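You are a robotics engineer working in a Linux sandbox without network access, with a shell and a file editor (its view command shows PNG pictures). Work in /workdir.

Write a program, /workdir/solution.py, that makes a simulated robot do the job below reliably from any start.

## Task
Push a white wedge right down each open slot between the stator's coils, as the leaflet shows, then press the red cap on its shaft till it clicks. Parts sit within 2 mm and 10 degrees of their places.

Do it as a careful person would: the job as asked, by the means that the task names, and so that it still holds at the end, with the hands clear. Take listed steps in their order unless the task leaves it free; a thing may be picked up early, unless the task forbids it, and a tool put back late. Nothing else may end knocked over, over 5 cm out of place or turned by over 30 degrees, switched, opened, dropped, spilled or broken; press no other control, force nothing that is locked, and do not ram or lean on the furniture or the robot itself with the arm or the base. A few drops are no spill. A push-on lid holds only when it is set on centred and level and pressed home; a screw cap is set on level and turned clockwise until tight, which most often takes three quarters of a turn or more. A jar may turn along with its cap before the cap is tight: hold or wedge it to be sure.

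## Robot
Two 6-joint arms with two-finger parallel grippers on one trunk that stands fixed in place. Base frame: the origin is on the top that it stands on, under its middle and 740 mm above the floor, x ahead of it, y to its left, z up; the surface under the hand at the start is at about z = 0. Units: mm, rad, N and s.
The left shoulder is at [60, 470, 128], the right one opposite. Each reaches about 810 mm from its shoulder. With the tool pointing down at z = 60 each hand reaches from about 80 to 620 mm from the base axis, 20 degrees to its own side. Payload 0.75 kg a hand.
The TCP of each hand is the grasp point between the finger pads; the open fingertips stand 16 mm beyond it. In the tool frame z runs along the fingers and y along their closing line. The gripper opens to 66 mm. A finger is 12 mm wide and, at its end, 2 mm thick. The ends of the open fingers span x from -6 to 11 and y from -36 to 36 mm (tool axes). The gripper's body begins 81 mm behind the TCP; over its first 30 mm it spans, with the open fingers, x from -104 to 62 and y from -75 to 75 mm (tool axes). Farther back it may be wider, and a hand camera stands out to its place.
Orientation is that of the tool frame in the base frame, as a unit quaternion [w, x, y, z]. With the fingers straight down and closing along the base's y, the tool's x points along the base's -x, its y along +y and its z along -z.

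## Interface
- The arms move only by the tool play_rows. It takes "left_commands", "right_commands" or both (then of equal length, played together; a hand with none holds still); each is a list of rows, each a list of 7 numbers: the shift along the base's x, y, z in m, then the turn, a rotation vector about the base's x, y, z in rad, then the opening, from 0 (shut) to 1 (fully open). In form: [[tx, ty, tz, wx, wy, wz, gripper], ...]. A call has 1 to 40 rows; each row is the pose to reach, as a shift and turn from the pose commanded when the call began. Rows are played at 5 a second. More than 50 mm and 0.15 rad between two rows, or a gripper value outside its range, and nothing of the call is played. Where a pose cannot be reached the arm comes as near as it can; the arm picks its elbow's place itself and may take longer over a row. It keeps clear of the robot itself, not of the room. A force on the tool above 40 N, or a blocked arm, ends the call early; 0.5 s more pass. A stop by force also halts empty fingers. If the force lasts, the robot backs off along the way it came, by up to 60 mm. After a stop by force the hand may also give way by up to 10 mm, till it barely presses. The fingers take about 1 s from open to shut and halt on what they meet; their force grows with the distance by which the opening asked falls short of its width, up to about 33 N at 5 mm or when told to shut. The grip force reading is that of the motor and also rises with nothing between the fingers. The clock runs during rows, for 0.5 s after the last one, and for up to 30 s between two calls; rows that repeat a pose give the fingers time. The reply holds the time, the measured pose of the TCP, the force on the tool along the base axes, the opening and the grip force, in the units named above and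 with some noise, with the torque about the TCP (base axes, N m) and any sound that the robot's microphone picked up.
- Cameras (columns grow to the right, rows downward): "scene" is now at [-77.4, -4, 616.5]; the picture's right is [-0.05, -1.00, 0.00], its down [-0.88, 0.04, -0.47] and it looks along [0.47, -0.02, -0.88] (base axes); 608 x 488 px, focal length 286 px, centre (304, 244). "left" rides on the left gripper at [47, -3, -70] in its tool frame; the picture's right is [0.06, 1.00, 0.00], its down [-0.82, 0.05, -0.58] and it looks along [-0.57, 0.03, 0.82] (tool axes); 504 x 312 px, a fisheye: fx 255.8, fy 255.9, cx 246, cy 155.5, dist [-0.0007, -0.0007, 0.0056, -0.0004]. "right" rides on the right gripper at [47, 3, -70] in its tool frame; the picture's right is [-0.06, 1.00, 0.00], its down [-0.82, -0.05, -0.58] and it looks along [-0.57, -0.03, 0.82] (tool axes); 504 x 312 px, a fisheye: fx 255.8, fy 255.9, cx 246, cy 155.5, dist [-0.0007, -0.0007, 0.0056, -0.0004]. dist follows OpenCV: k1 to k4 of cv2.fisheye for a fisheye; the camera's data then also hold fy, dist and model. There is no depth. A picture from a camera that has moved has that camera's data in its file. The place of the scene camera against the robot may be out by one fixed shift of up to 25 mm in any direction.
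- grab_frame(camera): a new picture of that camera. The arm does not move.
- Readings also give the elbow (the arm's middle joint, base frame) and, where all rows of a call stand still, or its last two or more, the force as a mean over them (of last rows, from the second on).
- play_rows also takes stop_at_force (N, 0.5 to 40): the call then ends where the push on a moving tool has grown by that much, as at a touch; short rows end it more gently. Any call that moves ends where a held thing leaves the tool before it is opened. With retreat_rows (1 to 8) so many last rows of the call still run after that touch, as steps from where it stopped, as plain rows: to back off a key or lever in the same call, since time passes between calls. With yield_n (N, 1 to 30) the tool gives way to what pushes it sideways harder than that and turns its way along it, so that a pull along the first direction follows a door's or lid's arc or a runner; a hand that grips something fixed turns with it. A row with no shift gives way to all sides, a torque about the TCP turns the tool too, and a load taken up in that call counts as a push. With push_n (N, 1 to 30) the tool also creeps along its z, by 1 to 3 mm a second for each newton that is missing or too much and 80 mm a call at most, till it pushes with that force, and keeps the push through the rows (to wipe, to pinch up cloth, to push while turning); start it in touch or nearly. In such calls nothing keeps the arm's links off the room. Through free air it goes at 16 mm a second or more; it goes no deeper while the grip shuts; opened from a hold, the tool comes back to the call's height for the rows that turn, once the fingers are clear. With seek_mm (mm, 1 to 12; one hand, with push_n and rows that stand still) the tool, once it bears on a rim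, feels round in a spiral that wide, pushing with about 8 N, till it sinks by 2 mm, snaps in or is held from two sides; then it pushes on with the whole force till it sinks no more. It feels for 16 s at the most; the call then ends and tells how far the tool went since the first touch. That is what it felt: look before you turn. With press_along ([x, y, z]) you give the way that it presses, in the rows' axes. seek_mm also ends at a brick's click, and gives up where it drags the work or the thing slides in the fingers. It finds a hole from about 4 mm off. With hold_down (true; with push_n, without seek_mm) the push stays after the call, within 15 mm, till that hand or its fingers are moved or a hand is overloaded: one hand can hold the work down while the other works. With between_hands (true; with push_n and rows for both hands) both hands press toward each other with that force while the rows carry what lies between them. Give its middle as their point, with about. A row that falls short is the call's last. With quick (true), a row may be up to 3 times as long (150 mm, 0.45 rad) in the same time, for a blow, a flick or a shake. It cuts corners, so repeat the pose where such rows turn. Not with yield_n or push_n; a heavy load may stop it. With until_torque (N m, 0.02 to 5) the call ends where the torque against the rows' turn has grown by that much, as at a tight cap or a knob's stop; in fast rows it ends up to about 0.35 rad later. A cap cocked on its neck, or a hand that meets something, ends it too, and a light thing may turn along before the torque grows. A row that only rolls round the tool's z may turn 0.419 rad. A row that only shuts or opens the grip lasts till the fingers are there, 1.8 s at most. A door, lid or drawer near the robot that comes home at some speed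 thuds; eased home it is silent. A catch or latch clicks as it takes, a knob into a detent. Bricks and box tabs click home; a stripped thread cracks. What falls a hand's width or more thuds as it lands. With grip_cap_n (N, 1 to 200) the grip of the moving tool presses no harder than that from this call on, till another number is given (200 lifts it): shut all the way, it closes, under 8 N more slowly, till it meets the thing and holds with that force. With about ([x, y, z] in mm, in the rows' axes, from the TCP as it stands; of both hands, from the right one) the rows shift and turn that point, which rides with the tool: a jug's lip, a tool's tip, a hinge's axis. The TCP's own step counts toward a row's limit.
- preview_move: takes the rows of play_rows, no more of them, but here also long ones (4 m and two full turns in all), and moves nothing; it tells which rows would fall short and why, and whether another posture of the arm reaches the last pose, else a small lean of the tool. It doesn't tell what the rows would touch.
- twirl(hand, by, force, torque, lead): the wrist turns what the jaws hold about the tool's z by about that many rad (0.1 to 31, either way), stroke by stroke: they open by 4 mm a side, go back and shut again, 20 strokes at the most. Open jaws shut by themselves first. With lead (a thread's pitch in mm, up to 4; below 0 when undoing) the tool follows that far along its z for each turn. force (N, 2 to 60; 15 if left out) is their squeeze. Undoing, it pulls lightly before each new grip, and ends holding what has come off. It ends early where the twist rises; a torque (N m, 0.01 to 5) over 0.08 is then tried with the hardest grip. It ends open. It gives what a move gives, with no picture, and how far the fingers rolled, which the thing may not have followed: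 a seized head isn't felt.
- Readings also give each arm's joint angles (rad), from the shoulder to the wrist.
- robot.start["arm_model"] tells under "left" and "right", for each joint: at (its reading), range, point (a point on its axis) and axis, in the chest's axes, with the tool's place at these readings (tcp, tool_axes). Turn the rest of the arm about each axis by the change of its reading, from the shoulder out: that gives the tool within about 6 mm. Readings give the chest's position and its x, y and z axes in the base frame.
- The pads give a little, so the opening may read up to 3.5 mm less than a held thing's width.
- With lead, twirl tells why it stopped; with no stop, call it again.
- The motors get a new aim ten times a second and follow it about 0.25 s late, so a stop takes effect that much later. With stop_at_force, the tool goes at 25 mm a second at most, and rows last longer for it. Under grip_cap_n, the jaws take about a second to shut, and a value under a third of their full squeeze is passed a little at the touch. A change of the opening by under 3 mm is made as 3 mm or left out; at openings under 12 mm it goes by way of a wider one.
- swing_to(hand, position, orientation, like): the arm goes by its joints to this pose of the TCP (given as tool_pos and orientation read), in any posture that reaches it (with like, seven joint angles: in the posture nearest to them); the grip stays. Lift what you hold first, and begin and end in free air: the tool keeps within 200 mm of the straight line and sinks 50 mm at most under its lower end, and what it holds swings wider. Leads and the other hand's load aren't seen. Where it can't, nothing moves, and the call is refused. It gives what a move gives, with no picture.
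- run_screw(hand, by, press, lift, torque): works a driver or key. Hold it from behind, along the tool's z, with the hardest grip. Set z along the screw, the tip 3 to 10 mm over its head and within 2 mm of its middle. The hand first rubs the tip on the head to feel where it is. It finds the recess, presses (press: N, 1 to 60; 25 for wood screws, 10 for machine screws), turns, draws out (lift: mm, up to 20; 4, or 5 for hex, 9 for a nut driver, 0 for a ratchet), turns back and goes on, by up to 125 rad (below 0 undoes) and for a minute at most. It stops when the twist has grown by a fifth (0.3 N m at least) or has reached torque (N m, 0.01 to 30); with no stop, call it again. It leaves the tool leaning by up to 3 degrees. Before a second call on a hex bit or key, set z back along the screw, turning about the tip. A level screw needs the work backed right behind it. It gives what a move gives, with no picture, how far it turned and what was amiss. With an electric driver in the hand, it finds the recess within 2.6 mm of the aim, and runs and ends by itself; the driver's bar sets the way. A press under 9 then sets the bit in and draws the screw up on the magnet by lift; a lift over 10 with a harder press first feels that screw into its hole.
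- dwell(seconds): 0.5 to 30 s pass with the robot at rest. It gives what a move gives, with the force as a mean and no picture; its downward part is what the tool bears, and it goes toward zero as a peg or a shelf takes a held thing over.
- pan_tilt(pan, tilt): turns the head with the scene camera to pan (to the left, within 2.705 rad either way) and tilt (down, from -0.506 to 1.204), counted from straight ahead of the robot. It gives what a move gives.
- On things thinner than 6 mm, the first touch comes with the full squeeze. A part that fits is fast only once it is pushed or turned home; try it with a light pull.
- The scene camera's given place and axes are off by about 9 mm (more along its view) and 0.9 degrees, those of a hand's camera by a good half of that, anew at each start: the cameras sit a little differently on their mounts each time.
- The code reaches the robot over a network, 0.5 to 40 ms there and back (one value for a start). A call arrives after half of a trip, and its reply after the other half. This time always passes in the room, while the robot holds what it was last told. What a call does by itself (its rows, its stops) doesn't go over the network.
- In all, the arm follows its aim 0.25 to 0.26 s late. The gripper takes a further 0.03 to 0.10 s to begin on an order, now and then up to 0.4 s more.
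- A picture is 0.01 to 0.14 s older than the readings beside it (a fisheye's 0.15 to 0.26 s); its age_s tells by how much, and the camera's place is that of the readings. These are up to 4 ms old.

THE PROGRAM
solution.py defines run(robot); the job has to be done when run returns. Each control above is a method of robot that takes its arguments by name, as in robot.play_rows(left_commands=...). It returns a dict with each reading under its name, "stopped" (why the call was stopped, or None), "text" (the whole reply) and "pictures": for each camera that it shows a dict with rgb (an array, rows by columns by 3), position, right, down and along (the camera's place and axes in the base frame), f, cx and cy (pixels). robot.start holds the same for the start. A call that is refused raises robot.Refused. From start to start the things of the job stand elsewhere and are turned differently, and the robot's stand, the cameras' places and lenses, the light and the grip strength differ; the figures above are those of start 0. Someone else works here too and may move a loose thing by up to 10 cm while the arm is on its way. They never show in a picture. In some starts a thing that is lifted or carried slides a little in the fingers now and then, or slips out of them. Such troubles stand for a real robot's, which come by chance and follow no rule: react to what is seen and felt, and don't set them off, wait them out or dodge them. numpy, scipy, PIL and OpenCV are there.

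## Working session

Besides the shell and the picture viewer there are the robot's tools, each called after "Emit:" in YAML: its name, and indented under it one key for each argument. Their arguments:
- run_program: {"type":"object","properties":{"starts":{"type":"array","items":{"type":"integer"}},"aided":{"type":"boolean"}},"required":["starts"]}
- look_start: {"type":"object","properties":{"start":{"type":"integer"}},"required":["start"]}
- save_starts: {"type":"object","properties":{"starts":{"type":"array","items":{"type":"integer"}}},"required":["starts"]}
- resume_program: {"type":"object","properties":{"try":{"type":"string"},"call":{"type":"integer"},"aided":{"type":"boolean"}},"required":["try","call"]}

Start 0 reads:
time_s: 0.0
left_tool_pos: [270.0, 108.2, 303.6]
left_orientation: [-0.004, 0.0, 1.0, 0.006]
left_contact_force: [0.1, 0.1, -0.8]
left_wrist_torque: [-0.03, -0.03, -0.01]
left_finger_gap: 66.0
left_finger_force: 0.1
left_joint angles: [1.045, 0.278, 0.0, 0.944, 0.0, 1.936, 1.044]
left_elbow: [129.9, 350.2, 400.1]
right_tool_pos: [258.2, -132.8, 303.1]
right_orientation: [-0.003, -0.001, 1.0, -0.006]
right_contact_force: [-0.4, 0.6, -0.3]
right_wrist_torque: [-0.03, -0.01, 0.01]
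right_finger_gap: 66.0
right_finger_force: 0.0
right_joint angles: [1.038, 0.162, 0.0, 1.11, 0.0, 1.883, 1.037]
right_elbow: [114.2, -378.0, 415.0]
chest position: [-0.1, 0.2, 128.0]
chest axes: [[1.0, 0.0, 0.0], [0.0, 1.0, 0.0], [0.0, 0.0, 1.0]]
head pan, tilt: [-0.049, 1.075]
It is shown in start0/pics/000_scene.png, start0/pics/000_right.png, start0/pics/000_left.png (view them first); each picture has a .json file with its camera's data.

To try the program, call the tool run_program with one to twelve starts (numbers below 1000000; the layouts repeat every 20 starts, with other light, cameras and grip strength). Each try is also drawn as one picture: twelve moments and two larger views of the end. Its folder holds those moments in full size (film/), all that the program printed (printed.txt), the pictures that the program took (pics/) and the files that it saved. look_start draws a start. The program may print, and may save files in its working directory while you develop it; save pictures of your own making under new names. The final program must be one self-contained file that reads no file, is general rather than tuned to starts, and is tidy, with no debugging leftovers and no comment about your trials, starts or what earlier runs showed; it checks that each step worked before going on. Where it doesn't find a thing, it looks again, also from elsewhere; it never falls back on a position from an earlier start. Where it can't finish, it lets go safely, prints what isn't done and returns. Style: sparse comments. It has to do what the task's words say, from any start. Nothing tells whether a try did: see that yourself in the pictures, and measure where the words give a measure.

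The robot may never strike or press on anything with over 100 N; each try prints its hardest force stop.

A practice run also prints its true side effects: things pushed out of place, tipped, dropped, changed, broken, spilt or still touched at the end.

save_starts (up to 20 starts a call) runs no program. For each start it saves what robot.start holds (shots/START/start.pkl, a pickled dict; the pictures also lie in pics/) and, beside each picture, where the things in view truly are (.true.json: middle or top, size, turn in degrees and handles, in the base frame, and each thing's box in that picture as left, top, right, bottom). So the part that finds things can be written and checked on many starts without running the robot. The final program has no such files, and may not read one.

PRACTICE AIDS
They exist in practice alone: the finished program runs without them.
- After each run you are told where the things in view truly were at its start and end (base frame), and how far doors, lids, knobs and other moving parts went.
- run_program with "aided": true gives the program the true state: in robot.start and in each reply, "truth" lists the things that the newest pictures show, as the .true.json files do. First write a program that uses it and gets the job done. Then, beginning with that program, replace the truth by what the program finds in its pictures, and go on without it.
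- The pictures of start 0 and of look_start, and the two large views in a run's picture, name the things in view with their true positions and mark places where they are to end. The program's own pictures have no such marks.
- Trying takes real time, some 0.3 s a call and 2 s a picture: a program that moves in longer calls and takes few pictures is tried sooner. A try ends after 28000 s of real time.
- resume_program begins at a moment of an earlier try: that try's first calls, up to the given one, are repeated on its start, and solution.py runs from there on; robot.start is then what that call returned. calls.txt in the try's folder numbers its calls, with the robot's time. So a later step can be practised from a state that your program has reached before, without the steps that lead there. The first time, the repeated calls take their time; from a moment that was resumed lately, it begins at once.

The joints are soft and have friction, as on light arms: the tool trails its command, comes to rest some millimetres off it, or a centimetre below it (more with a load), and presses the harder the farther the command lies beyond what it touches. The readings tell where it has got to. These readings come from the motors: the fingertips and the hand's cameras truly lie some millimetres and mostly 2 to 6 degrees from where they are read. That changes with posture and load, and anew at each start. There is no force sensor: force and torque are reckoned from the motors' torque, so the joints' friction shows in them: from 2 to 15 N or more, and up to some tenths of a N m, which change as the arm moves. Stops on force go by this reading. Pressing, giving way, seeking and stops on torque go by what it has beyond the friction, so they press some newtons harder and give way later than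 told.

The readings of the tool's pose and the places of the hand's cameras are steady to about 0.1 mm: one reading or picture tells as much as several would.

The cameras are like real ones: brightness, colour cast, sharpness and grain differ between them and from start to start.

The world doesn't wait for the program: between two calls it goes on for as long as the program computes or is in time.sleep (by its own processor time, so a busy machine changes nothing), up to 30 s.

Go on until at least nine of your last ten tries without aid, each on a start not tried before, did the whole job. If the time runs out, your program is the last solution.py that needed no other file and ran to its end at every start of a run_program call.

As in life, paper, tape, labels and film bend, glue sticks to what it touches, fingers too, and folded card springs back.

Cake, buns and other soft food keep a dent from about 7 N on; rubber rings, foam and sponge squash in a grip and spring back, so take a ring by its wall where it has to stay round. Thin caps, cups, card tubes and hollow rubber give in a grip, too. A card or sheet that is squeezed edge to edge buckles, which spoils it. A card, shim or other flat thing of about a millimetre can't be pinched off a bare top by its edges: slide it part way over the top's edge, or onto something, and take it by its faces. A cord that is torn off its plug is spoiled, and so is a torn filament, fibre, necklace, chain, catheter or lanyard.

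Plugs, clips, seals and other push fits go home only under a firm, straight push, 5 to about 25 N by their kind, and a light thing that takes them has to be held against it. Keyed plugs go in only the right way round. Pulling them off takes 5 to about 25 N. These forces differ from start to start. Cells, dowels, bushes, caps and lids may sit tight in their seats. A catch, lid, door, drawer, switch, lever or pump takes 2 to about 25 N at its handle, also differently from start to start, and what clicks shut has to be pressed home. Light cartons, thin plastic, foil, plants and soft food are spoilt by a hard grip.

```bash
cd /workdir && ls -laR . | head -50 && for f in start0/pics/*.json; do echo $f; cat $f; echo; done; nproc; free -g; python3 -c "import cv2, numpy, scipy; print(cv2.__version__, numpy.__version__, scipy.__version__)"
```

```text
.:
total 16
drwxr-xr-x  4 agent agent 4096 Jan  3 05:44 .
drwxr-xr-x 22 root  root  4096 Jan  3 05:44 ..
drwxr-xr-x  2 agent agent 4096 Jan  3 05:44 pics
drwxr-xr-x  3 agent agent 4096 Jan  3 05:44 start0

./pics:
total 8
drwxr-xr-x 2 agent agent 4096 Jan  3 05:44 .
drwxr-xr-x 4 agent agent 4096 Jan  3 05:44 ..

./start0:
total 12
drwxr-xr-x 3 agent agent 4096 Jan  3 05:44 .
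drwxr-xr-x 4 agent agent 4096 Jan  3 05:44 ..
drwxr-xr-x 2 agent agent 4096 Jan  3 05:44 pics

./start0/pics:
total 964
drwxr-xr-x 2 agent agent   4096 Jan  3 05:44 .
drwxr-xr-x 3 agent agent   4096 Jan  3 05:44 ..
-rw-r--r-- 1 agent agent    270 Jan  1  1970 000_left.json
-rw-r--r-- 1 agent agent 262547 Jan  1  1970 000_left.png
-rw-r--r-- 1 agent agent    276 Jan  1  1970 000_right.json
-rw-r--r-- 1 agent agent 271597 Jan  1  1970 000_right.png
-rw-r--r-- 1 agent agent    192 Jan  1  1970 000_scene.json
-rw-r--r-- 1 agent agent 425384 Jan  1  1970 000_scene.png
start0/pics/000_left.json
{"position": [222.7, 104.4, 373.9], "right": [-0.0595, 0.9981, 0.012], "down": [0.8205, 0.0421, 0.57], "along": [0.5685, 0.0438, -0.8216], "f": 255.8, "cx": 246.0, "cy": 155.5, "fy": 255.9, "dist": [-0.0007, -0.0007, 0.0056, -0.0004], "model": "fisheye", "age_s": 0.202}
start0/pics/000_right.json
{"position": [211.6, -128.4, 373.7], "right": [0.0588, 0.9981, -0.0125], "down": [0.8205, -0.0412, 0.5701], "along": [0.5686, -0.0438, -0.8214], "f": 255.8, "cx": 246.0, "cy": 155.5, "fy": 255.9, "dist": [-0.0007, -0.0007, 0.0056, -0.0004], "model": "fisheye", "age_s": 0.193}
start0/pics/000_scene.json
{"position": [-77.4, -4.0, 616.5], "right": [-0.0482, -0.9988, 0.0], "down": [-0.879, 0.0424, -0.4749], "along": [0.4744, -0.0229, -0.88], "f": 286.4, "cx": 304.0, "cy": 244.0, "age_s": 0.031}
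2
               total        used        free      shared  buff/cache   available
Mem:               3           0           3           0           0           3
Swap:              0           0           0
4.12.0 2.3.5 1.16.1
```

View /workdir/start0/pics/000_scene.png

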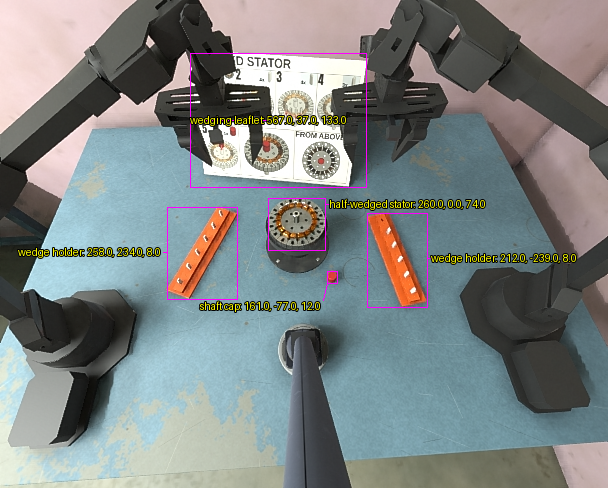

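View /workdir/start0/pics/000_right.png

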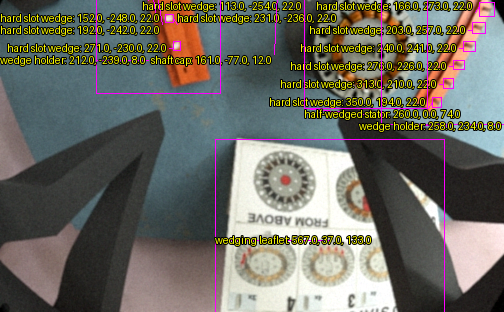

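View /workdir/start0/pics/000_left.png

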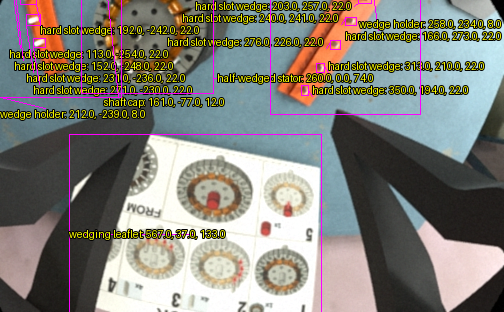

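Emit:
save_starts:
  starts: [0,1,2,3,4,5,6,7,8,9,10,11,12,13,14,15,16,17,18,19]

```text
shots/0: start.pkl, pics/000_scene.true.json, pics/000_right.true.json, pics/000_left.true.json
shots/1: start.pkl, pics/000_scene.true.json, pics/000_right.true.json, pics/000_left.true.json
shots/2: start.pkl, pics/000_scene.true.json, pics/000_right.true.json, pics/000_left.true.json
shots/3: start.pkl, pics/000_scene.true.json, pics/000_right.true.json, pics/000_left.true.json
shots/4: start.pkl, pics/000_scene.true.json, pics/000_right.true.json, pics/000_left.true.json
shots/5: start.pkl, pics/000_scene.true.json, pics/000_right.true.json, pics/000_left.true.json
shots/6: start.pkl, pics/000_scene.true.json, pics/000_right.true.json, pics/000_left.true.json
shots/7: start.pkl, pics/000_scene.true.json, pics/000_right.true.json, pics/000_left.true.json
shots/8: start.pkl, pics/000_scene.true.json, pics/000_right.true.json, pics/000_left.true.json
shots/9: start.pkl, pics/000_scene.true.json, pics/000_right.true.json, pics/000_left.true.json
shots/10: start.pkl, pics/000_scene.true.json, pics/000_right.true.json, pics/000_left.true.json
shots/11: start.pkl, pics/000_scene.true.json, pics/000_right.true.json, pics/000_left.true.json
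shots/12: start.pkl, pics/000_scene.true.json, pics/000_right.true.json, pics/000_left.true.json
shots/13: start.pkl, pics/000_scene.true.json, pics/000_right.true.json, pics/000_left.true.json
shots/14: start.pkl, pics/000_scene.true.json, pics/000_right.true.json, pics/000_left.true.json
shots/15: start.pkl, pics/000_scene.true.json, pics/000_right.true.json, pics/000_left.true.json
shots/16: start.pkl, pics/000_scene.true.json, pics/000_right.true.json, pics/000_left.true.json
shots/17: start.pkl, pics/000_scene.true.json, pics/000_right.true.json, pics/000_left.true.json
shots/18: start.pkl, pics/000_scene.true.json, pics/000_right.true.json, pics/000_left.true.json
shots/19: start.pkl, pics/000_scene.true.json, pics/000_right.true.json, pics/000_left.true.json
```

Emit:
look_start:
  start: 1

```text
time_s: 0.0
left_tool_pos: [279.0, 83.8, 303.0]
left_orientation: [-0.003, 0.0, 1.0, 0.006]
left_contact_force: [-0.4, 1.5, -0.8]
left_wrist_torque: [0.01, -0.03, 0.01]
left_finger_gap: 66.0
left_finger_force: 0.1
left_joint angles: [1.056, 0.405, 0.0, 0.747, 0.0, 2.004, 1.054]
left_elbow: [145.1, 319.9, 380.0]
right_tool_pos: [304.4, -180.7, 335.9]
right_orientation: [-0.005, -0.001, 1.0, -0.004]
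right_contact_force: [-0.4, -0.1, 0.2]
right_wrist_torque: [-0.06, 0.04, 0.0]
right_finger_gap: 66.0
right_finger_force: 0.1
right_joint angles: [0.867, 0.161, 0.0, 0.997, 0.003, 1.998, 0.866]
right_elbow: [129.0, -389.1, 414.9]
chest position: [0.0, -0.1, 128.3]
chest axes: [[1.0, 0.0004, 0.0], [-0.0004, 1.0, 0.0], [0.0, 0.0, 1.0]]
head pan, tilt: [0.127, 1.201]
pictures: runs/002_start1/pics/000_scene.png, runs/002_start1/pics/000_right.png, runs/002_start1/pics/000_left.png
```

```bash
cd /workdir && cat shots/0/pics/000_scene.true.json; echo; cat shots/0/pics/000_left.true.json; echo; ls shots/0/pics; python3 -c "
import pickle
d=pickle.load(open('shots/0/start.pkl','rb'))
for k,v in d.items():
    if k=='pictures':
        for c,p in v.items(): print(c,{a:(b if a!='rgb' else b.shape) for a,b in p.items()})
    else: print(k,repr(v))
"
```

```text
{"time_s": 0.0, "things": [{"name": "hard slot wedge", "centre": [166.0, 273.0, 22.0], "size": [3.0, 7.0, 31.0], "yaw": -113.0, "tilt": 0, "foot_top_z": [6.0, 37.0]}, {"name": "hard slot wedge", "centre": [203.0, 257.0, 22.0], "size": [3.0, 7.0, 31.0], "yaw": -113.0, "tilt": 0, "foot_top_z": [6.0, 37.0]}, {"name": "hard slot wedge", "centre": [240.0, 241.0, 22.0], "size": [3.0, 7.0, 31.0], "yaw": -113.0, "tilt": 0, "foot_top_z": [6.0, 37.0]}, {"name": "hard slot wedge", "centre": [276.0, 226.0, 22.0], "size": [3.0, 7.0, 31.0], "yaw": -113.0, "tilt": 0, "foot_top_z": [6.0, 37.0]}, {"name": "hard slot wedge", "centre": [313.0, 210.0, 22.0], "size": [3.0, 7.0, 31.0], "yaw": -113.0, "tilt": 0, "foot_top_z": [6.0, 37.0]}, {"name": "hard slot wedge", "centre": [350.0, 194.0, 22.0], "size": [3.0, 7.0, 31.0], "yaw": -113.0, "tilt": 0, "foot_top_z": [6.0, 37.0]}, {"name": "hard slot wedge", "centre": [113.0, -254.0, 22.0], "size":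 [3.0, 7.0, 31.0], "yaw": -81.0, "tilt": 0, "foot_top_z": [6.0, 37.0]}, {"name": "hard slot wedge", "centre": [152.0, -248.0, 22.0], "size": [3.0, 7.0, 31.0], "yaw": -81.0, "tilt": 0, "foot_top_z": [6.0, 37.0]}, {"name": "hard slot wedge", "centre": [192.0, -242.0, 22.0], "size": [3.0, 7.0, 31.0], "yaw": -81.0, "tilt": 0, "foot_top_z": [6.0, 37.0]}, {"name": "hard slot wedge", "centre": [231.0, -236.0, 22.0], "size": [3.0, 7.0, 31.0], "yaw": -81.0, "tilt": 0, "foot_top_z": [6.0, 37.0]}, {"name": "hard slot wedge", "centre": [271.0, -230.0, 22.0], "size": [3.0, 7.0, 31.0], "yaw": -81.0, "tilt": 0, "foot_top_z": [6.0, 37.0]}, {"name": "shaft cap", "centre": [161.0, -77.0, 12.0], "size": [21.0, 21.0, 24.0], "yaw": -105.0, "tilt": 0, "foot_top_z": [0.0, 24.0], "box": [327, 271, 337, 283]}, {"name": "half-wedged stator", "centre": [260.0, 0.0, 74.0], "size": [127.0, 127.0, 128.0], "yaw": -90.0, "tilt": 0, "foot_top_z": [10.0, 138.0], "box": [268, 198, 325, 250]}, {"name": "wedge holder", "centre": [212.0, -239.0, 8.0], "size": [60.0, 250.0, 16.0], "yaw": -81.0, "tilt": 0, "foot_top_z": [0.0, 16.0], "box": [367, 213, 427, 307]}, {"name": "wedge holder", "centre": [258.0, 234.0, 8.0], "size": [60.0, 250.0, 16.0], "yaw": -113.0, "tilt": 0, "foot_top_z": [0.0, 16.0], "box": [167, 207, 237, 299]}, {"name": "wedging leaflet", "centre": [567.0, 37.0, 133.0], "size": [420.0, 193.0, 265.0], "yaw": -100.0, "tilt": 0, "foot_top_z": [0.0, 265.0], "box": [190, 53, 366, 187]}]}
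{"time_s": 0.0, "things": [{"name": "hard slot wedge", "centre": [166.0, 273.0, 22.0], "size": [3.0, 7.0, 31.0], "yaw": -113.0, "tilt": 0, "foot_top_z": [6.0, 37.0], "box": [371, -30, 385, -19]}, {"name": "hard slot wedge", "centre": [203.0, 257.0, 22.0], "size": [3.0, 7.0, 31.0], "yaw": -113.0, "tilt": 0, "foot_top_z": [6.0, 37.0], "box": [358, -6, 371, 3]}, {"name": "hard slot wedge", "centre": [240.0, 241.0, 22.0], "size": [3.0, 7.0, 31.0], "yaw": -113.0, "tilt": 0, "foot_top_z": [6.0, 37.0], "box": [345, 17, 356, 25]}, {"name": "hard slot wedge", "centre": [276.0, 226.0, 22.0], "size": [3.0, 7.0, 31.0], "yaw": -113.0, "tilt": 0, "foot_top_z": [6.0, 37.0], "box": [330, 40, 340, 49]}, {"name": "hard slot wedge", "centre": [313.0, 210.0, 22.0], "size": [3.0, 7.0, 31.0], "yaw": -113.0, "tilt": 0, "foot_top_z": [6.0, 37.0], "box": [316, 63, 324, 72]}, {"name": "hard slot wedge", "centre": [350.0, 194.0, 22.0], "size": [3.0, 7.0, 31.0], "yaw": -113.0, "tilt": 0, "foot_top_z": [6.0, 37.0], "box": [301, 85, 308, 95]}, {"name": "hard slot wedge", "centre": [113.0, -254.0, 22.0], "size": [3.0, 7.0, 31.0], "yaw": -81.0, "tilt": 0, "foot_top_z": [6.0, 37.0], "box": [9, -58, 31, -37]}, {"name": "hard slot wedge", "centre": [152.0, -248.0, 22.0], "size": [3.0, 7.0, 31.0], "yaw": -81.0, "tilt": 0, "foot_top_z": [6.0, 37.0], "box": [14, -33, 33, -17]}, {"name": "hard slot wedge", "centre": [192.0, -242.0, 22.0], "size": [3.0, 7.0, 31.0], "yaw": -81.0, "tilt": 0, "foot_top_z": [6.0, 37.0], "box": [20, -10, 36, 4]}, {"name": "hard slot wedge", "centre": [231.0, -236.0, 22.0], "size": [3.0, 7.0, 31.0], "yaw": -81.0, "tilt": 0, "foot_top_z": [6.0, 37.0], "box": [26, 14, 40, 25]}, {"name": "hard slot wedge", "centre": [271.0, -230.0, 22.0], "size": [3.0, 7.0, 31.0], "yaw": -81.0, "tilt":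 0, "foot_top_z": [6.0, 37.0], "box": [33, 38, 45, 47]}, {"name": "shaft cap", "centre": [161.0, -77.0, 12.0], "size": [21.0, 21.0, 24.0], "yaw": -105.0, "tilt": 0, "foot_top_z": [0.0, 24.0], "box": [104, -56, 133, -32]}, {"name": "half-wedged stator", "centre": [260.0, 0.0, 74.0], "size": [127.0, 127.0, 128.0], "yaw": -90.0, "tilt": 0, "foot_top_z": [10.0, 138.0], "box": [81, -39, 213, 93]}, {"name": "wedge holder", "centre": [212.0, -239.0, 8.0], "size": [60.0, 250.0, 16.0], "yaw": -81.0, "tilt": 0, "foot_top_z": [0.0, 16.0], "box": [-30, -99, 121, 97]}, {"name": "wedge holder", "centre": [258.0, 234.0, 8.0], "size": [60.0, 250.0, 16.0], "yaw": -113.0, "tilt": 0, "foot_top_z": [0.0, 16.0], "box": [270, -62, 420, 114]}, {"name": "wedging leaflet", "centre": [567.0, 37.0, 133.0], "size": [420.0, 193.0, 265.0], "yaw": -100.0, "tilt": 0, "foot_top_z": [0.0, 265.0], "box": [69, 134, 321, 335]}]}
000_left.json
000_left.png
000_left.true.json
000_right.json
000_right.png
000_right.true.json
000_scene.json
000_scene.png
000_scene.true.json
stopped None
text 'time_s: 0.0\nleft_tool_pos: [270.0, 108.2, 303.6]\nleft_orientation: [-0.004, 0.0, 1.0, 0.006]\nleft_contact_force: [0.1, 0.1, -0.8]\nleft_wrist_torque: [-0.03, -0.03, -0.01]\nleft_finger_gap: 66.0\nleft_finger_force: 0.1\nleft_joint angles: [1.045, 0.278, 0.0, 0.944, 0.0, 1.936, 1.044]\nleft_elbow: [129.9, 350.2, 400.1]\nright_tool_pos: [258.2, -132.8, 303.1]\nright_orientation: [-0.003, -0.001, 1.0, -0.006]\nright_contact_force: [-0.4, 0.6, -0.3]\nright_wrist_torque: [-0.03, -0.01, 0.01]\nright_finger_gap: 66.0\nright_finger_force: 0.0\nright_joint angles: [1.038, 0.162, 0.0, 1.11, 0.0, 1.883, 1.037]\nright_elbow: [114.2, -378.0, 415.0]\nchest position: [-0.1, 0.2, 128.0]\nchest axes: [[1.0, 0.0, 0.0], [0.0, 1.0, 0.0], [0.0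, 0.0, 1.0]]\nhead pan, tilt: [-0.049, 1.075]'
time_s 0.0
left_tool_pos [270.0, 108.2, 303.6]
left_orientation [-0.004, 0.0, 1.0, 0.006]
left_contact_force [0.1, 0.1, -0.8]
left_wrist_torque [-0.03, -0.03, -0.01]
left_finger_gap 66.0
left_finger_force 0.1
left_joint angles [1.045, 0.278, 0.0, 0.944, 0.0, 1.936, 1.044]
left_elbow [129.9, 350.2, 400.1]
right_tool_pos [258.2, -132.8, 303.1]
right_orientation [-0.003, -0.001, 1.0, -0.006]
right_contact_force [-0.4, 0.6, -0.3]
right_wrist_torque [-0.03, -0.01, 0.01]
right_finger_gap 66.0
right_finger_force 0.0
right_joint angles [1.038, 0.162, 0.0, 1.11, 0.0, 1.883, 1.037]
right_elbow [114.2, -378.0, 415.0]
chest position [-0.1, 0.2, 128.0]
chest axes [[1.0, 0.0, 0.0], [0.0, 1.0, 0.0], [0.0, 0.0, 1.0]]
head pan, tilt [-0.049, 1.075]
scene {'position': array([-77.4,  -4. , 616.5]), 'right': array([-0.0482, -0.9988,  0.    ]), 'down': array([-0.879 ,  0.0424, -0.4749]), 'along': array([ 0.4744, -0.0229, -0.88  ]), 'f': 286.4, 'cx': 304.0, 'cy': 244.0, 'age_s': 0.031, 'rgb': (488, 608, 3)}
right {'position': array([ 211.6, -128.4,  373.7]), 'right': array([ 0.0588,  0.9981, -0.0125]), 'down': array([ 0.8205, -0.0412,  0.5701]), 'along': array([ 0.5686, -0.0438, -0.8214]), 'f': 255.8, 'cx': 246.0, 'cy': 155.5, 'fy': 255.9, 'dist': array([-0.0007, -0.0007,  0.0056, -0.0004]), 'model': 'fisheye', 'age_s': 0.193, 'rgb': (312, 504, 3)}
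left {'position': array([222.7, 104.4, 373.9]), 'right': array([-0.0595,  0.9981,  0.012 ]), 'down': array([0.8205, 0.0421, 0.57  ]), 'along': array([ 0.5685,  0.0438, -0.8216]), 'f': 255.8, 'cx': 246.0, 'cy': 155.5, 'fy': 255.9, 'dist': array([-0.0007, -0.0007,  0.0056, -0.0004]), 'model': 'fisheye', 'age_s': 0.202, 'rgb': (312, 504, 3)}
arm_model {'left': {'at': [1.04493, 0.27698, 0.0, 0.94387, 0.00035, 1.93505, 1.04441], 'range': [[-3.05433, 3.05433], [-1.81514, 1.22173], [0.0, 0.0], [0.03491, 3.10669], [-3.05433, 3.05433], [-1.8326, 2.19911], [-3.05433, 3.05433]], 'point': [[60.0, 470.0, -48.0], [60.0, 470.0, 0.0], [60.0, 470.0, 0.0], [129.9, 349.5, 272.3], [224.2, 187.0, 340.9], [271.4, 105.8, 375.2], [270.6, 107.0, 270.5]], 'axis': [[0.0, 0.0, -1.0], [0.8649, 0.5019, 0.0], [0.0, 0.0, 0.0], [0.8649, 0.5019, 0.0], [-0.4715, 0.8125, -0.343], [0.865, 0.5018, -0.0004], [0.0074, -0.0121, 0.9999]], 'slides': [False, False, False, False, False, False, False], 'tcp': [270.0, 108.2, 175.5], 'tool_axes': [[-1.0, -0.0002, 0.0066], [-0.0001, 0.9999, 0.0121], [-0.0066, 0.0121, -0.9999]]}, 'right': {'at': [1.03917, 0.16197, 0.0, 1.10951, 0.0007, 1.88391, 1.0369], 'range': [[-3.05433, 3.05433], [-1.81514, 1.22173], [0.0, 0.0], [0.03491, 3.10669], [-3.05433, 3.05433], [-1.8326, 2.19911], [-3.05433, 3.05433]], 'point': [[60.0, -470.0, -48.0], [60.0, -470.0, 0.0], [60.0, -470.0, 0.0], [114.3, -377.6, 286.5], [211.2, -212.9, 345.5], [259.6, -130.5, 375.0], [258.8, -131.7, 270.3]], 'axis': [[0.0, 0.0, 1.0], [-0.862, 0.5069, 0.0], [0.0, 0.0, 0.0], [-0.862, 0.5069, 0.0], [0.4843, 0.8237, 0.2949], [-0.8621, 0.5067, 0.0006], [-0.0075, -0.0115, -0.9999]], 'slides': [False, False, False, False, False, False, False], 'tcp': [258.2, -132.8, 175.3], 'tool_axes': [[-1.0, -0.0017, 0.0067], [-0.0018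, 0.9999, -0.0114], [-0.0067, -0.0115, -0.9999]]}}
```

View /workdir/runs/002_start1/pics/000_scene.png

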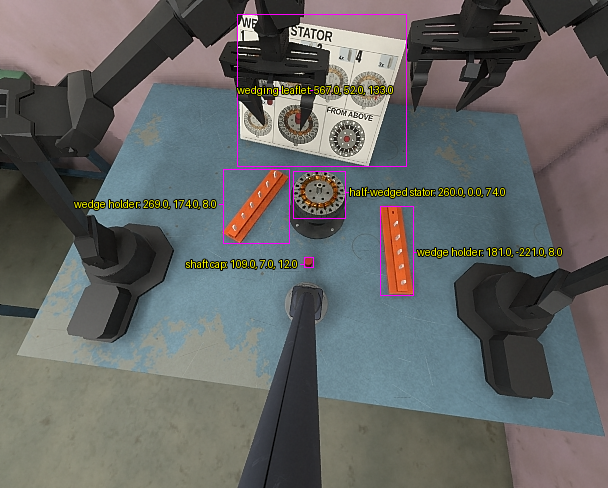

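```bash
cd /workdir && cat > summ.py <<'E'
import json,glob,pickle
for s in range(20):
    th={}
    for c in ['scene','left','right']:
        for t in json.load(open(f'shots/{s}/pics/000_{c}.true.json'))['things']:
            th[(t['name'],tuple(t['centre']))]=t
    d=pickle.load(open(f'shots/{s}/start.pkl','rb'))
    print(s,'nw',sum(1 for k in th if 'slot wedge' in k[0]), set((k[0],tuple(t['size'])) for k,t in th.items() if 'slot wedge' in k[0]),d['left_tool_pos'],d['right_tool_pos'],d['chest position'])
    for k,t in th.items():
        if 'slot wedge' not in k[0]: print('    ',k[0][:12],t['centre'],t['size'],t['yaw'],end=';')
    print()
E
python3 summ.py
python3 -c "
from PIL import Image
ims=[Image.open(f'shots/{s}/pics/000_scene.png') for s in range(20)]
W=Image.new('RGB',(400*5,320*4))
for i,m in enumerate(ims): W.paste(m.crop((104,40,504,360)),(400*(i%5),320*(i//5)))
W.save('pics/all_scene.png')
Image.open('shots/0/pics/000_scene.png').crop((160,40,440,320)).resize((1120,1120),Image.LANCZOS).save('pics/z0.png')
"
```

```text
0 nw 11 {('hard slot wedge', (3.0, 7.0, 31.0))} [270.0, 108.2, 303.6] [258.2, -132.8, 303.1] [-0.1, 0.2, 128.0]
     shaft cap [161.0, -77.0, 12.0] [21.0, 21.0, 24.0] -105.0;     half-wedged  [260.0, 0.0, 74.0] [127.0, 127.0, 128.0] -90.0;     wedge holder [212.0, -239.0, 8.0] [60.0, 250.0, 16.0] -81.0;     wedge holder [258.0, 234.0, 8.0] [60.0, 250.0, 16.0] -113.0;     wedging leaf [567.0, 37.0, 133.0] [420.0, 193.0, 265.0] -100.0;
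1 nw 11 {('hard slot wedge', (3.0, 7.0, 31.0))} [279.0, 83.8, 303.0] [304.4, -180.7, 335.9] [0.0, -0.1, 128.3]
     shaft cap [109.0, 7.0, 12.0] [21.0, 21.0, 24.0] -78.0;     half-wedged  [260.0, 0.0, 74.0] [127.0, 127.0, 128.0] -90.0;     wedge holder [269.0, 174.0, 8.0] [60.0, 250.0, 16.0] -114.0;     wedge holder [181.0, -221.0, 8.0] [60.0, 250.0, 16.0] -85.0;     wedging leaf [567.0, 52.0, 133.0] [420.0, 193.0, 265.0] -98.0;
2 nw 11 {('hard slot wedge', (3.0, 7.0, 31.0))} [300.9, 188.0, 303.8] [271.1, -105.3, 303.6] [0.0, 0.0, 127.9]
     shaft cap [231.0, -74.0, 12.0] [21.0, 21.0, 24.0] 23.0;     half-wedged  [310.0, 50.0, 74.0] [127.0, 127.0, 128.0] -90.0;     wedge holder [286.0, -172.0, 8.0] [60.0, 250.0, 16.0] -73.0;     wedge holder [198.0, 195.0, 8.0] [60.0, 250.0, 16.0] -101.0;     wedging leaf [573.0, -2.0, 133.0] [420.0, 193.0, 265.0] -78.0;
3 nw 11 {('hard slot wedge', (3.0, 7.0, 31.0))} [277.5, 86.9, 303.1] [256.0, -137.0, 330.4] [-0.0, -0.0, 127.9]
     shaft cap [148.0, -57.0, 12.0] [21.0, 21.0, 24.0] -96.0;     half-wedged  [360.0, 0.0, 74.0] [127.0, 127.0, 128.0] -90.0;     wedge holder [327.0, 202.0, 8.0] [60.0, 250.0, 16.0] -105.0;     wedge holder [348.0, -223.0, 8.0] [60.0, 250.0, 16.0] -88.0;     wedging leaf [617.0, 9.0, 133.0] [420.0, 193.0, 265.0] -90.0;
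4 nw 11 {('hard slot wedge', (3.0, 7.0, 31.0))} [268.1, 112.7, 303.8] [266.8, -114.7, 303.5] [-0.1, -0.1, 127.9]
     shaft cap [161.0, 19.0, 12.0] [21.0, 21.0, 24.0] -90.0;     half-wedged  [360.0, 0.0, 74.0] [127.0, 127.0, 128.0] -90.0;     wedge holder [272.0, 210.0, 8.0] [60.0, 250.0, 16.0] -61.0;     wedge holder [352.0, -222.0, 8.0] [60.0, 250.0, 16.0] -86.0;
5 nw 11 {('hard slot wedge', (3.0, 7.0, 31.0))} [278.6, 83.1, 303.5] [306.1, -179.9, 304.3] [0.0, -0.0, 127.9]
     shaft cap [140.0, -141.0, 12.0] [21.0, 21.0, 24.0] 4.0;     half-wedged  [260.0, 0.0, 74.0] [127.0, 127.0, 128.0] -90.0;     wedge holder [226.0, -233.0, 8.0] [60.0, 250.0, 16.0] -95.0;     wedge holder [208.0, 181.0, 8.0] [60.0, 250.0, 16.0] -119.0;     wedging leaf [526.0, 40.0, 133.0] [420.0, 193.0, 265.0] -81.0;
6 nw 11 {('hard slot wedge', (3.0, 7.0, 31.0))} [268.5, 111.7, 304.1] [275.1, -92.0, 303.2] [0.0, 0.1, 128.0]
     shaft cap [174.0, 20.0, 12.0] [21.0, 21.0, 24.0] -103.0;     half-wedged  [360.0, 0.0, 74.0] [127.0, 127.0, 128.0] -90.0;     wedge holder [331.0, 214.0, 8.0] [60.0, 250.0, 16.0] -70.0;     wedge holder [386.0, -189.0, 8.0] [60.0, 250.0, 16.0] -115.0;     wedging leaf [650.0, 102.0, 133.0] [420.0, 193.0, 265.0] -95.0;
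7 nw 10 {('hard slot wedge', (3.0, 7.0, 31.0))} [279.5, 80.5, 302.8] [296.8, -194.1, 303.2] [0.0, 0.1, 128.0]
     shaft cap [168.0, 11.0, 12.0] [21.0, 21.0, 24.0] -58.0;     half-wedged  [360.0, 0.0, 74.0] [127.0, 127.0, 128.0] -90.0;     wedge holder [270.0, -213.0, 8.0] [60.0, 250.0, 16.0] -71.0;     wedge holder [374.0, 134.0, 8.0] [60.0, 250.0, 16.0] -88.0;     wedging leaf [665.0, -106.0, 133.0] [420.0, 193.0, 265.0] -99.0;
8 nw 9 {('hard slot wedge', (3.0, 7.0, 31.0))} [289.0, 205.2, 305.0] [300.1, -470.4, 325.4] [0.0, 0.1, 127.9]
     shaft cap [100.0, 5.0, 12.0] [21.0, 21.0, 24.0] -50.0;     half-wedged  [310.0, 50.0, 74.0] [127.0, 127.0, 128.0] -90.0;     wedge holder [180.0, 245.0, 8.0] [60.0, 250.0, 16.0] -88.0;     wedging leaf [592.0, 98.0, 133.0] [420.0, 193.0, 265.0] -106.0;     wedge holder [332.0, -187.0, 8.0] [60.0, 250.0, 16.0] -87.0;
9 nw 11 {('hard slot wedge', (3.0, 7.0, 31.0))} [278.4, 82.9, 303.5] [287.0, -208.0, 303.9] [0.0, -0.1, 128.0]
     shaft cap [161.0, 43.0, 12.0] [21.0, 21.0, 24.0] 87.0;     half-wedged  [140.0, -50.0, 74.0] [127.0, 127.0, 128.0] 90.0;     wedge holder [178.0, 166.0, 8.0] [60.0, 250.0, 16.0] 93.0;     wedge holder [160.0, -253.0, 8.0] [60.0, 250.0, 16.0] 101.0;
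10 nw 11 {('hard slot wedge', (3.0, 7.0, 31.0))} [312.6, 167.6, 303.7] [271.3, -103.6, 302.3] [-0.0, -0.0, 128.0]
     shaft cap [273.0, -123.0, 12.0] [21.0, 21.0, 24.0] -62.0;     half-wedged  [360.0, 0.0, 74.0] [127.0, 127.0, 128.0] -90.0;     wedge holder [280.0, 227.0, 8.0] [60.0, 250.0, 16.0] -63.0;     wedge holder [298.0, -206.0, 8.0] [60.0, 250.0, 16.0] -94.0;     wedging leaf [621.0, 3.0, 133.0] [420.0, 193.0, 265.0] -83.0;
11 nw 11 {('hard slot wedge', (3.0, 7.0, 31.0))} [306.8, 177.7, 330.0] [280.8, -73.5, 303.1] [0.2, -0.1, 127.9]
     shaft cap [117.0, 64.0, 12.0] [21.0, 21.0, 24.0] -145.0;     half-wedged  [310.0, 50.0, 74.0] [127.0, 127.0, 128.0] -90.0;     wedge holder [304.0, -186.0, 8.0] [60.0, 250.0, 16.0] -107.0;     wedge holder [202.0, 238.0, 8.0] [60.0, 250.0, 16.0] -106.0;     wedging leaf [609.0, 27.0, 133.0] [420.0, 193.0, 265.0] -80.0;
12 nw 11 {('hard slot wedge', (3.0, 7.0, 31.0))} [266.2, 117.3, 330.4] [282.1, -68.9, 303.1] [-0.1, 0.2, 128.0]
     shaft cap [140.0, -75.0, 12.0] [21.0, 21.0, 24.0] 0.0;     half-wedged  [260.0, 0.0, 74.0] [127.0, 127.0, 128.0] -90.0;     wedge holder [315.0, -176.0, 8.0] [60.0, 250.0, 16.0] -80.0;     wedge holder [245.0, 232.0, 8.0] [60.0, 250.0, 16.0] -79.0;     wedging leaf [519.0, 121.0, 133.0] [420.0, 193.0, 265.0] -91.0;
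13 nw 11 {('hard slot wedge', (3.0, 7.0, 31.0))} [280.4, 75.5, 302.6] [269.9, -106.6, 303.3] [-0.0, 0.0, 128.1]
     shaft cap [89.0, -81.0, 12.0] [21.0, 21.0, 24.0] -116.0;     half-wedged  [260.0, 0.0, 74.0] [127.0, 127.0, 128.0] -90.0;     wedge holder [325.0, -237.0, 8.0] [60.0, 250.0, 16.0] -69.0;     wedging leaf [545.0, 115.0, 133.0] [420.0, 193.0, 265.0] -101.0;     wedge holder [183.0, 223.0, 8.0] [60.0, 250.0, 16.0] -87.0;
14 nw 11 {('hard slot wedge', (3.0, 7.0, 31.0))} [260.2, 128.9, 304.2] [308.4, -174.9, 304.1] [0.0, -0.0, 127.9]
     shaft cap [259.0, -89.0, 12.0] [21.0, 21.0, 24.0] 175.0;     half-wedged  [360.0, 0.0, 74.0] [127.0, 127.0, 128.0] -90.0;     wedge holder [303.0, -195.0, 8.0] [60.0, 250.0, 16.0] -88.0;     wedge holder [268.0, 177.0, 8.0] [60.0, 250.0, 16.0] -90.0;     wedging leaf [665.0, -104.0, 133.0] [420.0, 193.0, 265.0] -81.0;
15 nw 11 {('hard slot wedge', (3.0, 7.0, 31.0))} [267.8, 112.8, 303.4] [260.5, -128.4, 327.8] [0.0, 0.1, 127.9]
     shaft cap [165.0, 93.0, 12.0] [21.0, 21.0, 24.0] -11.0;     half-wedged  [140.0, 0.0, 74.0] [127.0, 127.0, 128.0] 90.0;     wedge holder [162.0, -227.0, 8.0] [60.0, 250.0, 16.0] 73.0;     wedge holder [140.0, 248.0, 8.0] [60.0, 250.0, 16.0] 83.0;
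16 nw 11 {('hard slot wedge', (3.0, 7.0, 31.0))} [278.1, 85.9, 302.7] [291.1, -202.9, 303.6] [-0.2, -0.1, 127.8]
     shaft cap [199.0, -51.0, 12.0] [21.0, 21.0, 24.0] -86.0;     half-wedged  [310.0, -50.0, 74.0] [127.0, 127.0, 128.0] -90.0;     wedge holder [202.0, -259.0, 8.0] [60.0, 250.0, 16.0] -101.0;     wedge holder [296.0, 190.0, 8.0] [60.0, 250.0, 16.0] -111.0;     wedging leaf [575.0, -174.0, 133.0] [420.0, 193.0, 265.0] -96.0;
17 nw 11 {('hard slot wedge', (3.0, 7.0, 31.0))} [266.1, 116.8, 303.6] [280.8, -74.0, 303.4] [0.1, 0.1, 128.1]
     shaft cap [86.0, -107.0, 12.0] [21.0, 21.0, 24.0] -87.0;     half-wedged  [260.0, 0.0, 74.0] [127.0, 127.0, 128.0] -90.0;     wedge holder [255.0, 232.0, 8.0] [60.0, 250.0, 16.0] -98.0;     wedge holder [299.0, -206.0, 8.0] [60.0, 250.0, 16.0] -97.0;     wedging leaf [609.0, -12.0, 133.0] [420.0, 193.0, 265.0] -89.0;
18 nw 11 {('hard slot wedge', (3.0, 7.0, 31.0))} [260.2, 128.7, 303.2] [309.8, -170.7, 303.8] [-0.1, 0.0, 128.1]
     shaft cap [158.0, -130.0, 12.0] [21.0, 21.0, 24.0] -100.0;     half-wedged  [260.0, 0.0, 74.0] [127.0, 127.0, 128.0] -90.0;     wedge holder [233.0, -241.0, 8.0] [60.0, 250.0, 16.0] -73.0;     wedge holder [207.0, 232.0, 8.0] [60.0, 250.0, 16.0] -94.0;     wedging leaf [544.0, 5.0, 133.0] [420.0, 193.0, 265.0] -103.0;
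19 nw 11 {('hard slot wedge', (3.0, 7.0, 31.0))} [263.3, 123.9, 304.1] [259.4, -131.5, 303.9] [-0.0, 0.0, 128.1]
     shaft cap [291.0, -103.0, 12.0] [21.0, 21.0, 24.0] -101.0;     half-wedged  [360.0, 0.0, 74.0] [127.0, 127.0, 128.0] -90.0;     wedge holder [277.0, -224.0, 8.0] [60.0, 250.0, 16.0] -99.0;     wedge holder [225.0, 210.0, 8.0] [60.0, 250.0, 16.0] -117.0;
```

View /workdir/pics/all_scene.png

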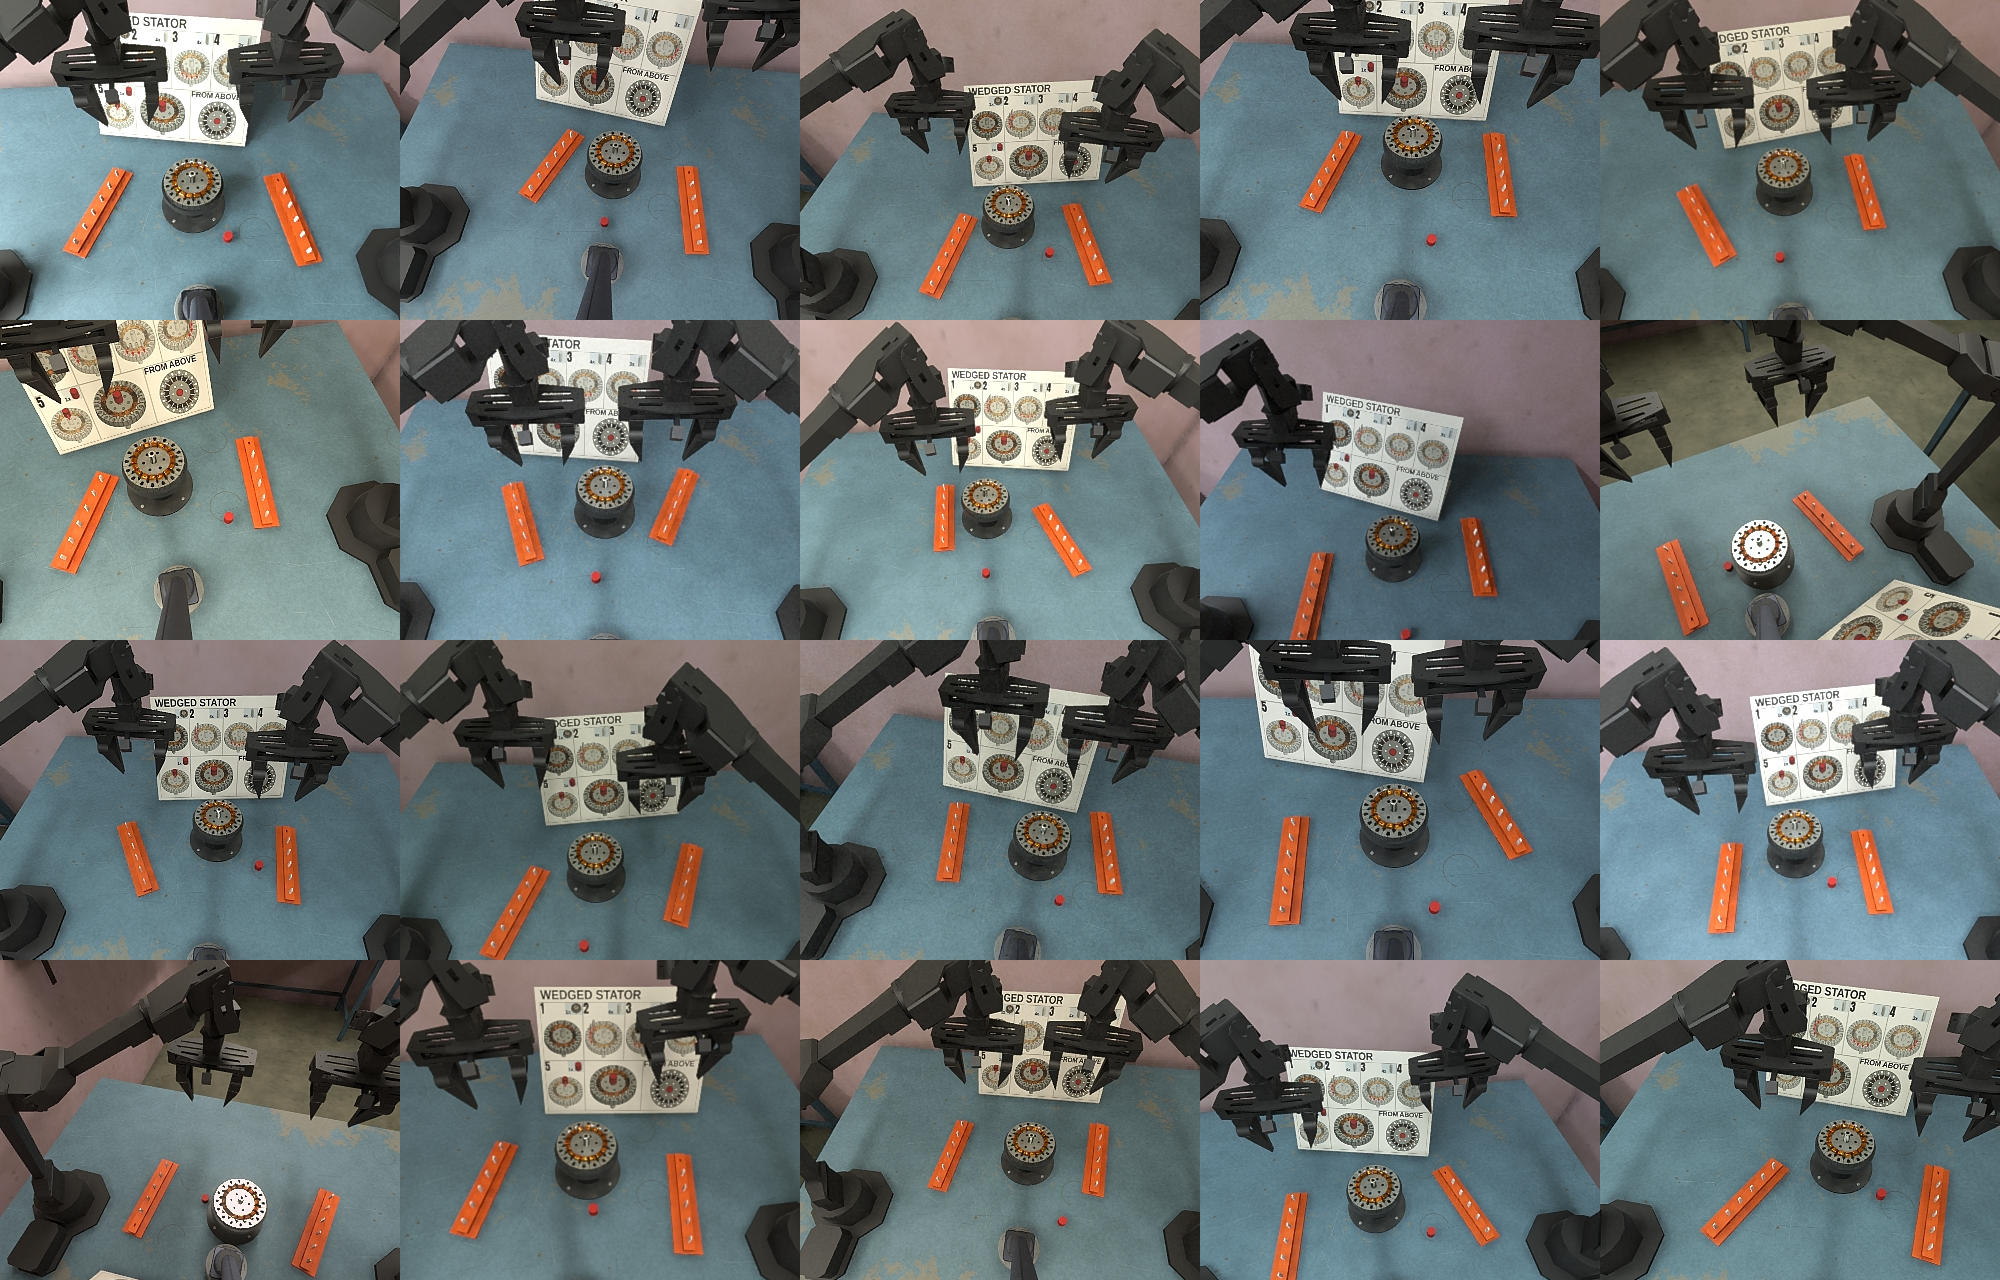

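View /workdir/pics/z0.png

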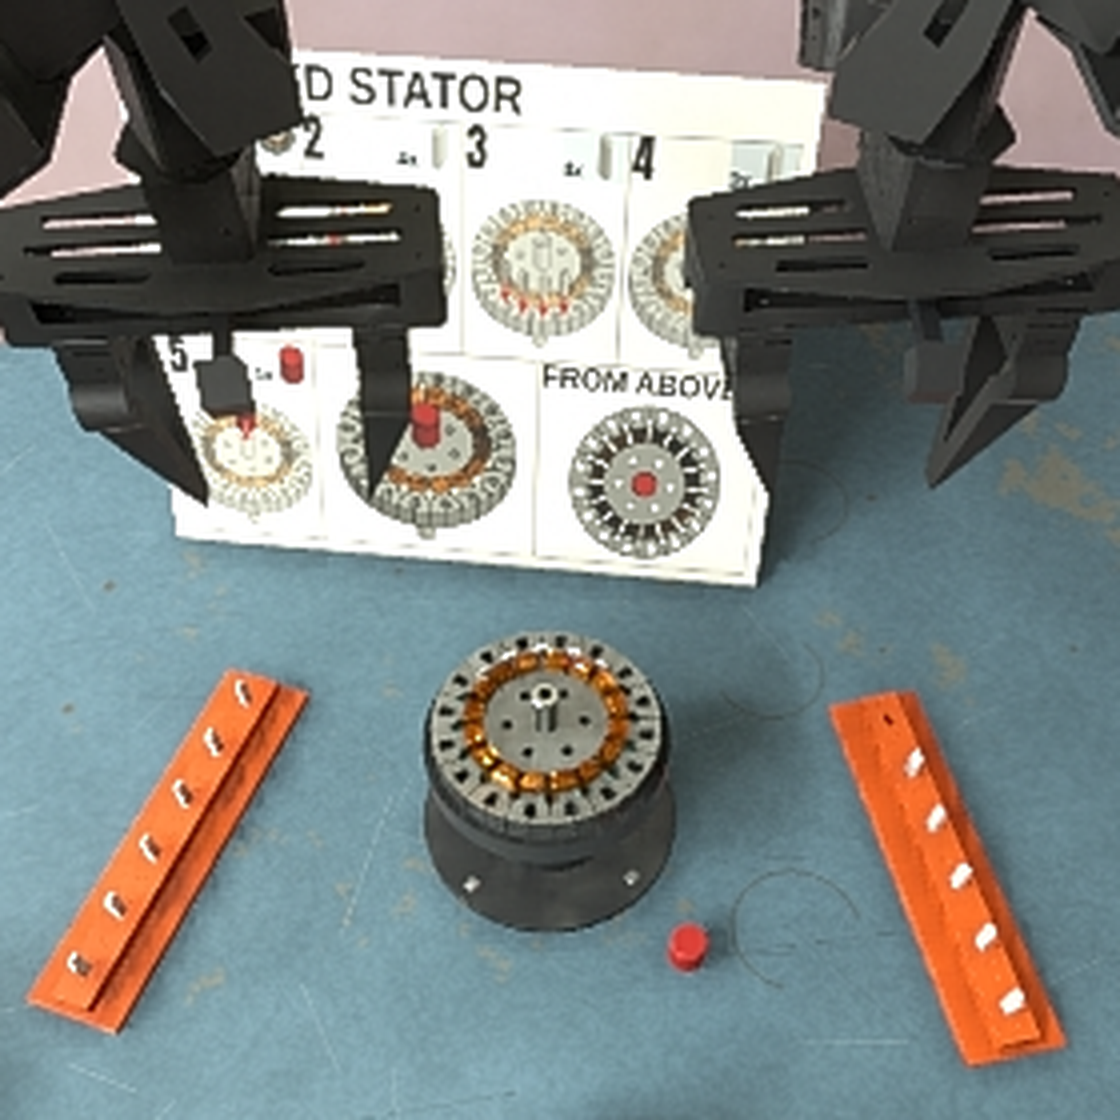

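```bash
cd /workdir && cat > solution.py <<'E'
import numpy as np, pickle
from scipy.spatial.transform import Rotation as Rot
DOWN = np.diag([-1.0, 1.0, -1.0])
def qmat(q): return Rot.from_quat([q[1], q[2], q[3], q[0]]).as_matrix()
def rz(a): return Rot.from_rotvec([0,0,a]).as_matrix()
def ry(a): return Rot.from_rotvec([0,a,0]).as_matrix()
LOG=[]
class Arm:
    def __init__(s, robot, side):
        s.robot, s.side = robot, side
        s.r = robot.start
        s.cp = np.array(s.r[side+'_tool_pos']); s.cR = qmat(s.r[side+'_orientation']); s.g = 1.0
    def move(s, p, R, g=None, **kw):
        g = s.g if g is None else g
        d = np.array(p,float)-s.cp; w = Rot.from_matrix(R@s.cR.T).as_rotvec()
        n = int(max(1, np.ceil(np.linalg.norm(d)/30), np.ceil(np.linalg.norm(w)/0.12)))
        rows=[[*(d*k/n/1000), *(w*k/n), g] for k in range(1,n+1)]
        rows+= [rows[-1]]*2
        s.r = s.robot.play_rows(**{s.side+'_commands':[[float(x) for x in r] for r in rows]}, **kw)
        s.cp=np.array(p,float); s.cR=R; s.g=g
        print('CMD',s.side,np.round(p,1),list(s.r['pictures']) if 'pictures' in s.r else None); print(s.r['text'])
    def pic(s,tag):
        r=s.robot.grab_frame(camera=s.side); LOG.append((tag,r)); print(tag, r.keys()); 
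CAM=np.array([47,-3,-70.])
def run(robot):
    L,Rr=Arm(robot,'left'),Arm(robot,'right')
    Rr.move([258,-280,300],DOWN)
    T=ry(0.6)@DOWN
    for z in (300,230):
        L.move(np.array([260,0,z])-T@CAM,T); L.pic('top%d'%z)
    L.move([260,0,175],DOWN); L.pic('d')
    L.move([260,50,150],DOWN); L.pic('d')
    L.move([210,0,150],DOWN); L.pic('d')
    L.move([210,0,150],DOWN,0.0); L.pic('shut')
    L.move([210,0,180],DOWN,0.3)
    L.move([276,226,180],DOWN)
    L.move([276,226,70],DOWN); L.pic('w')
    L.move([276,226,70],rz(np.radians(-23))@DOWN); L.pic('w')
    L.move([276,226,70],rz(np.radians(-113))@DOWN); L.pic('w')
    L.move([276,226,200],DOWN,1.0)
    T=ry(-0.5)@DOWN
    for y,z in ((140,250),(40,250),(-50,250),(140,170),(40,170),(-50,170)):
        L.move(np.array([420+0.17*(y-40)+(z-250)*0.2,y+25,z+30])-T@CAM,rz(-0.17)@T); L.pic('leaf')
    LOG.append(('scene',robot.grab_frame(camera='scene')))
    pickle.dump(LOG,open('log.pkl','wb'))
E
```

```text
(no output)
```

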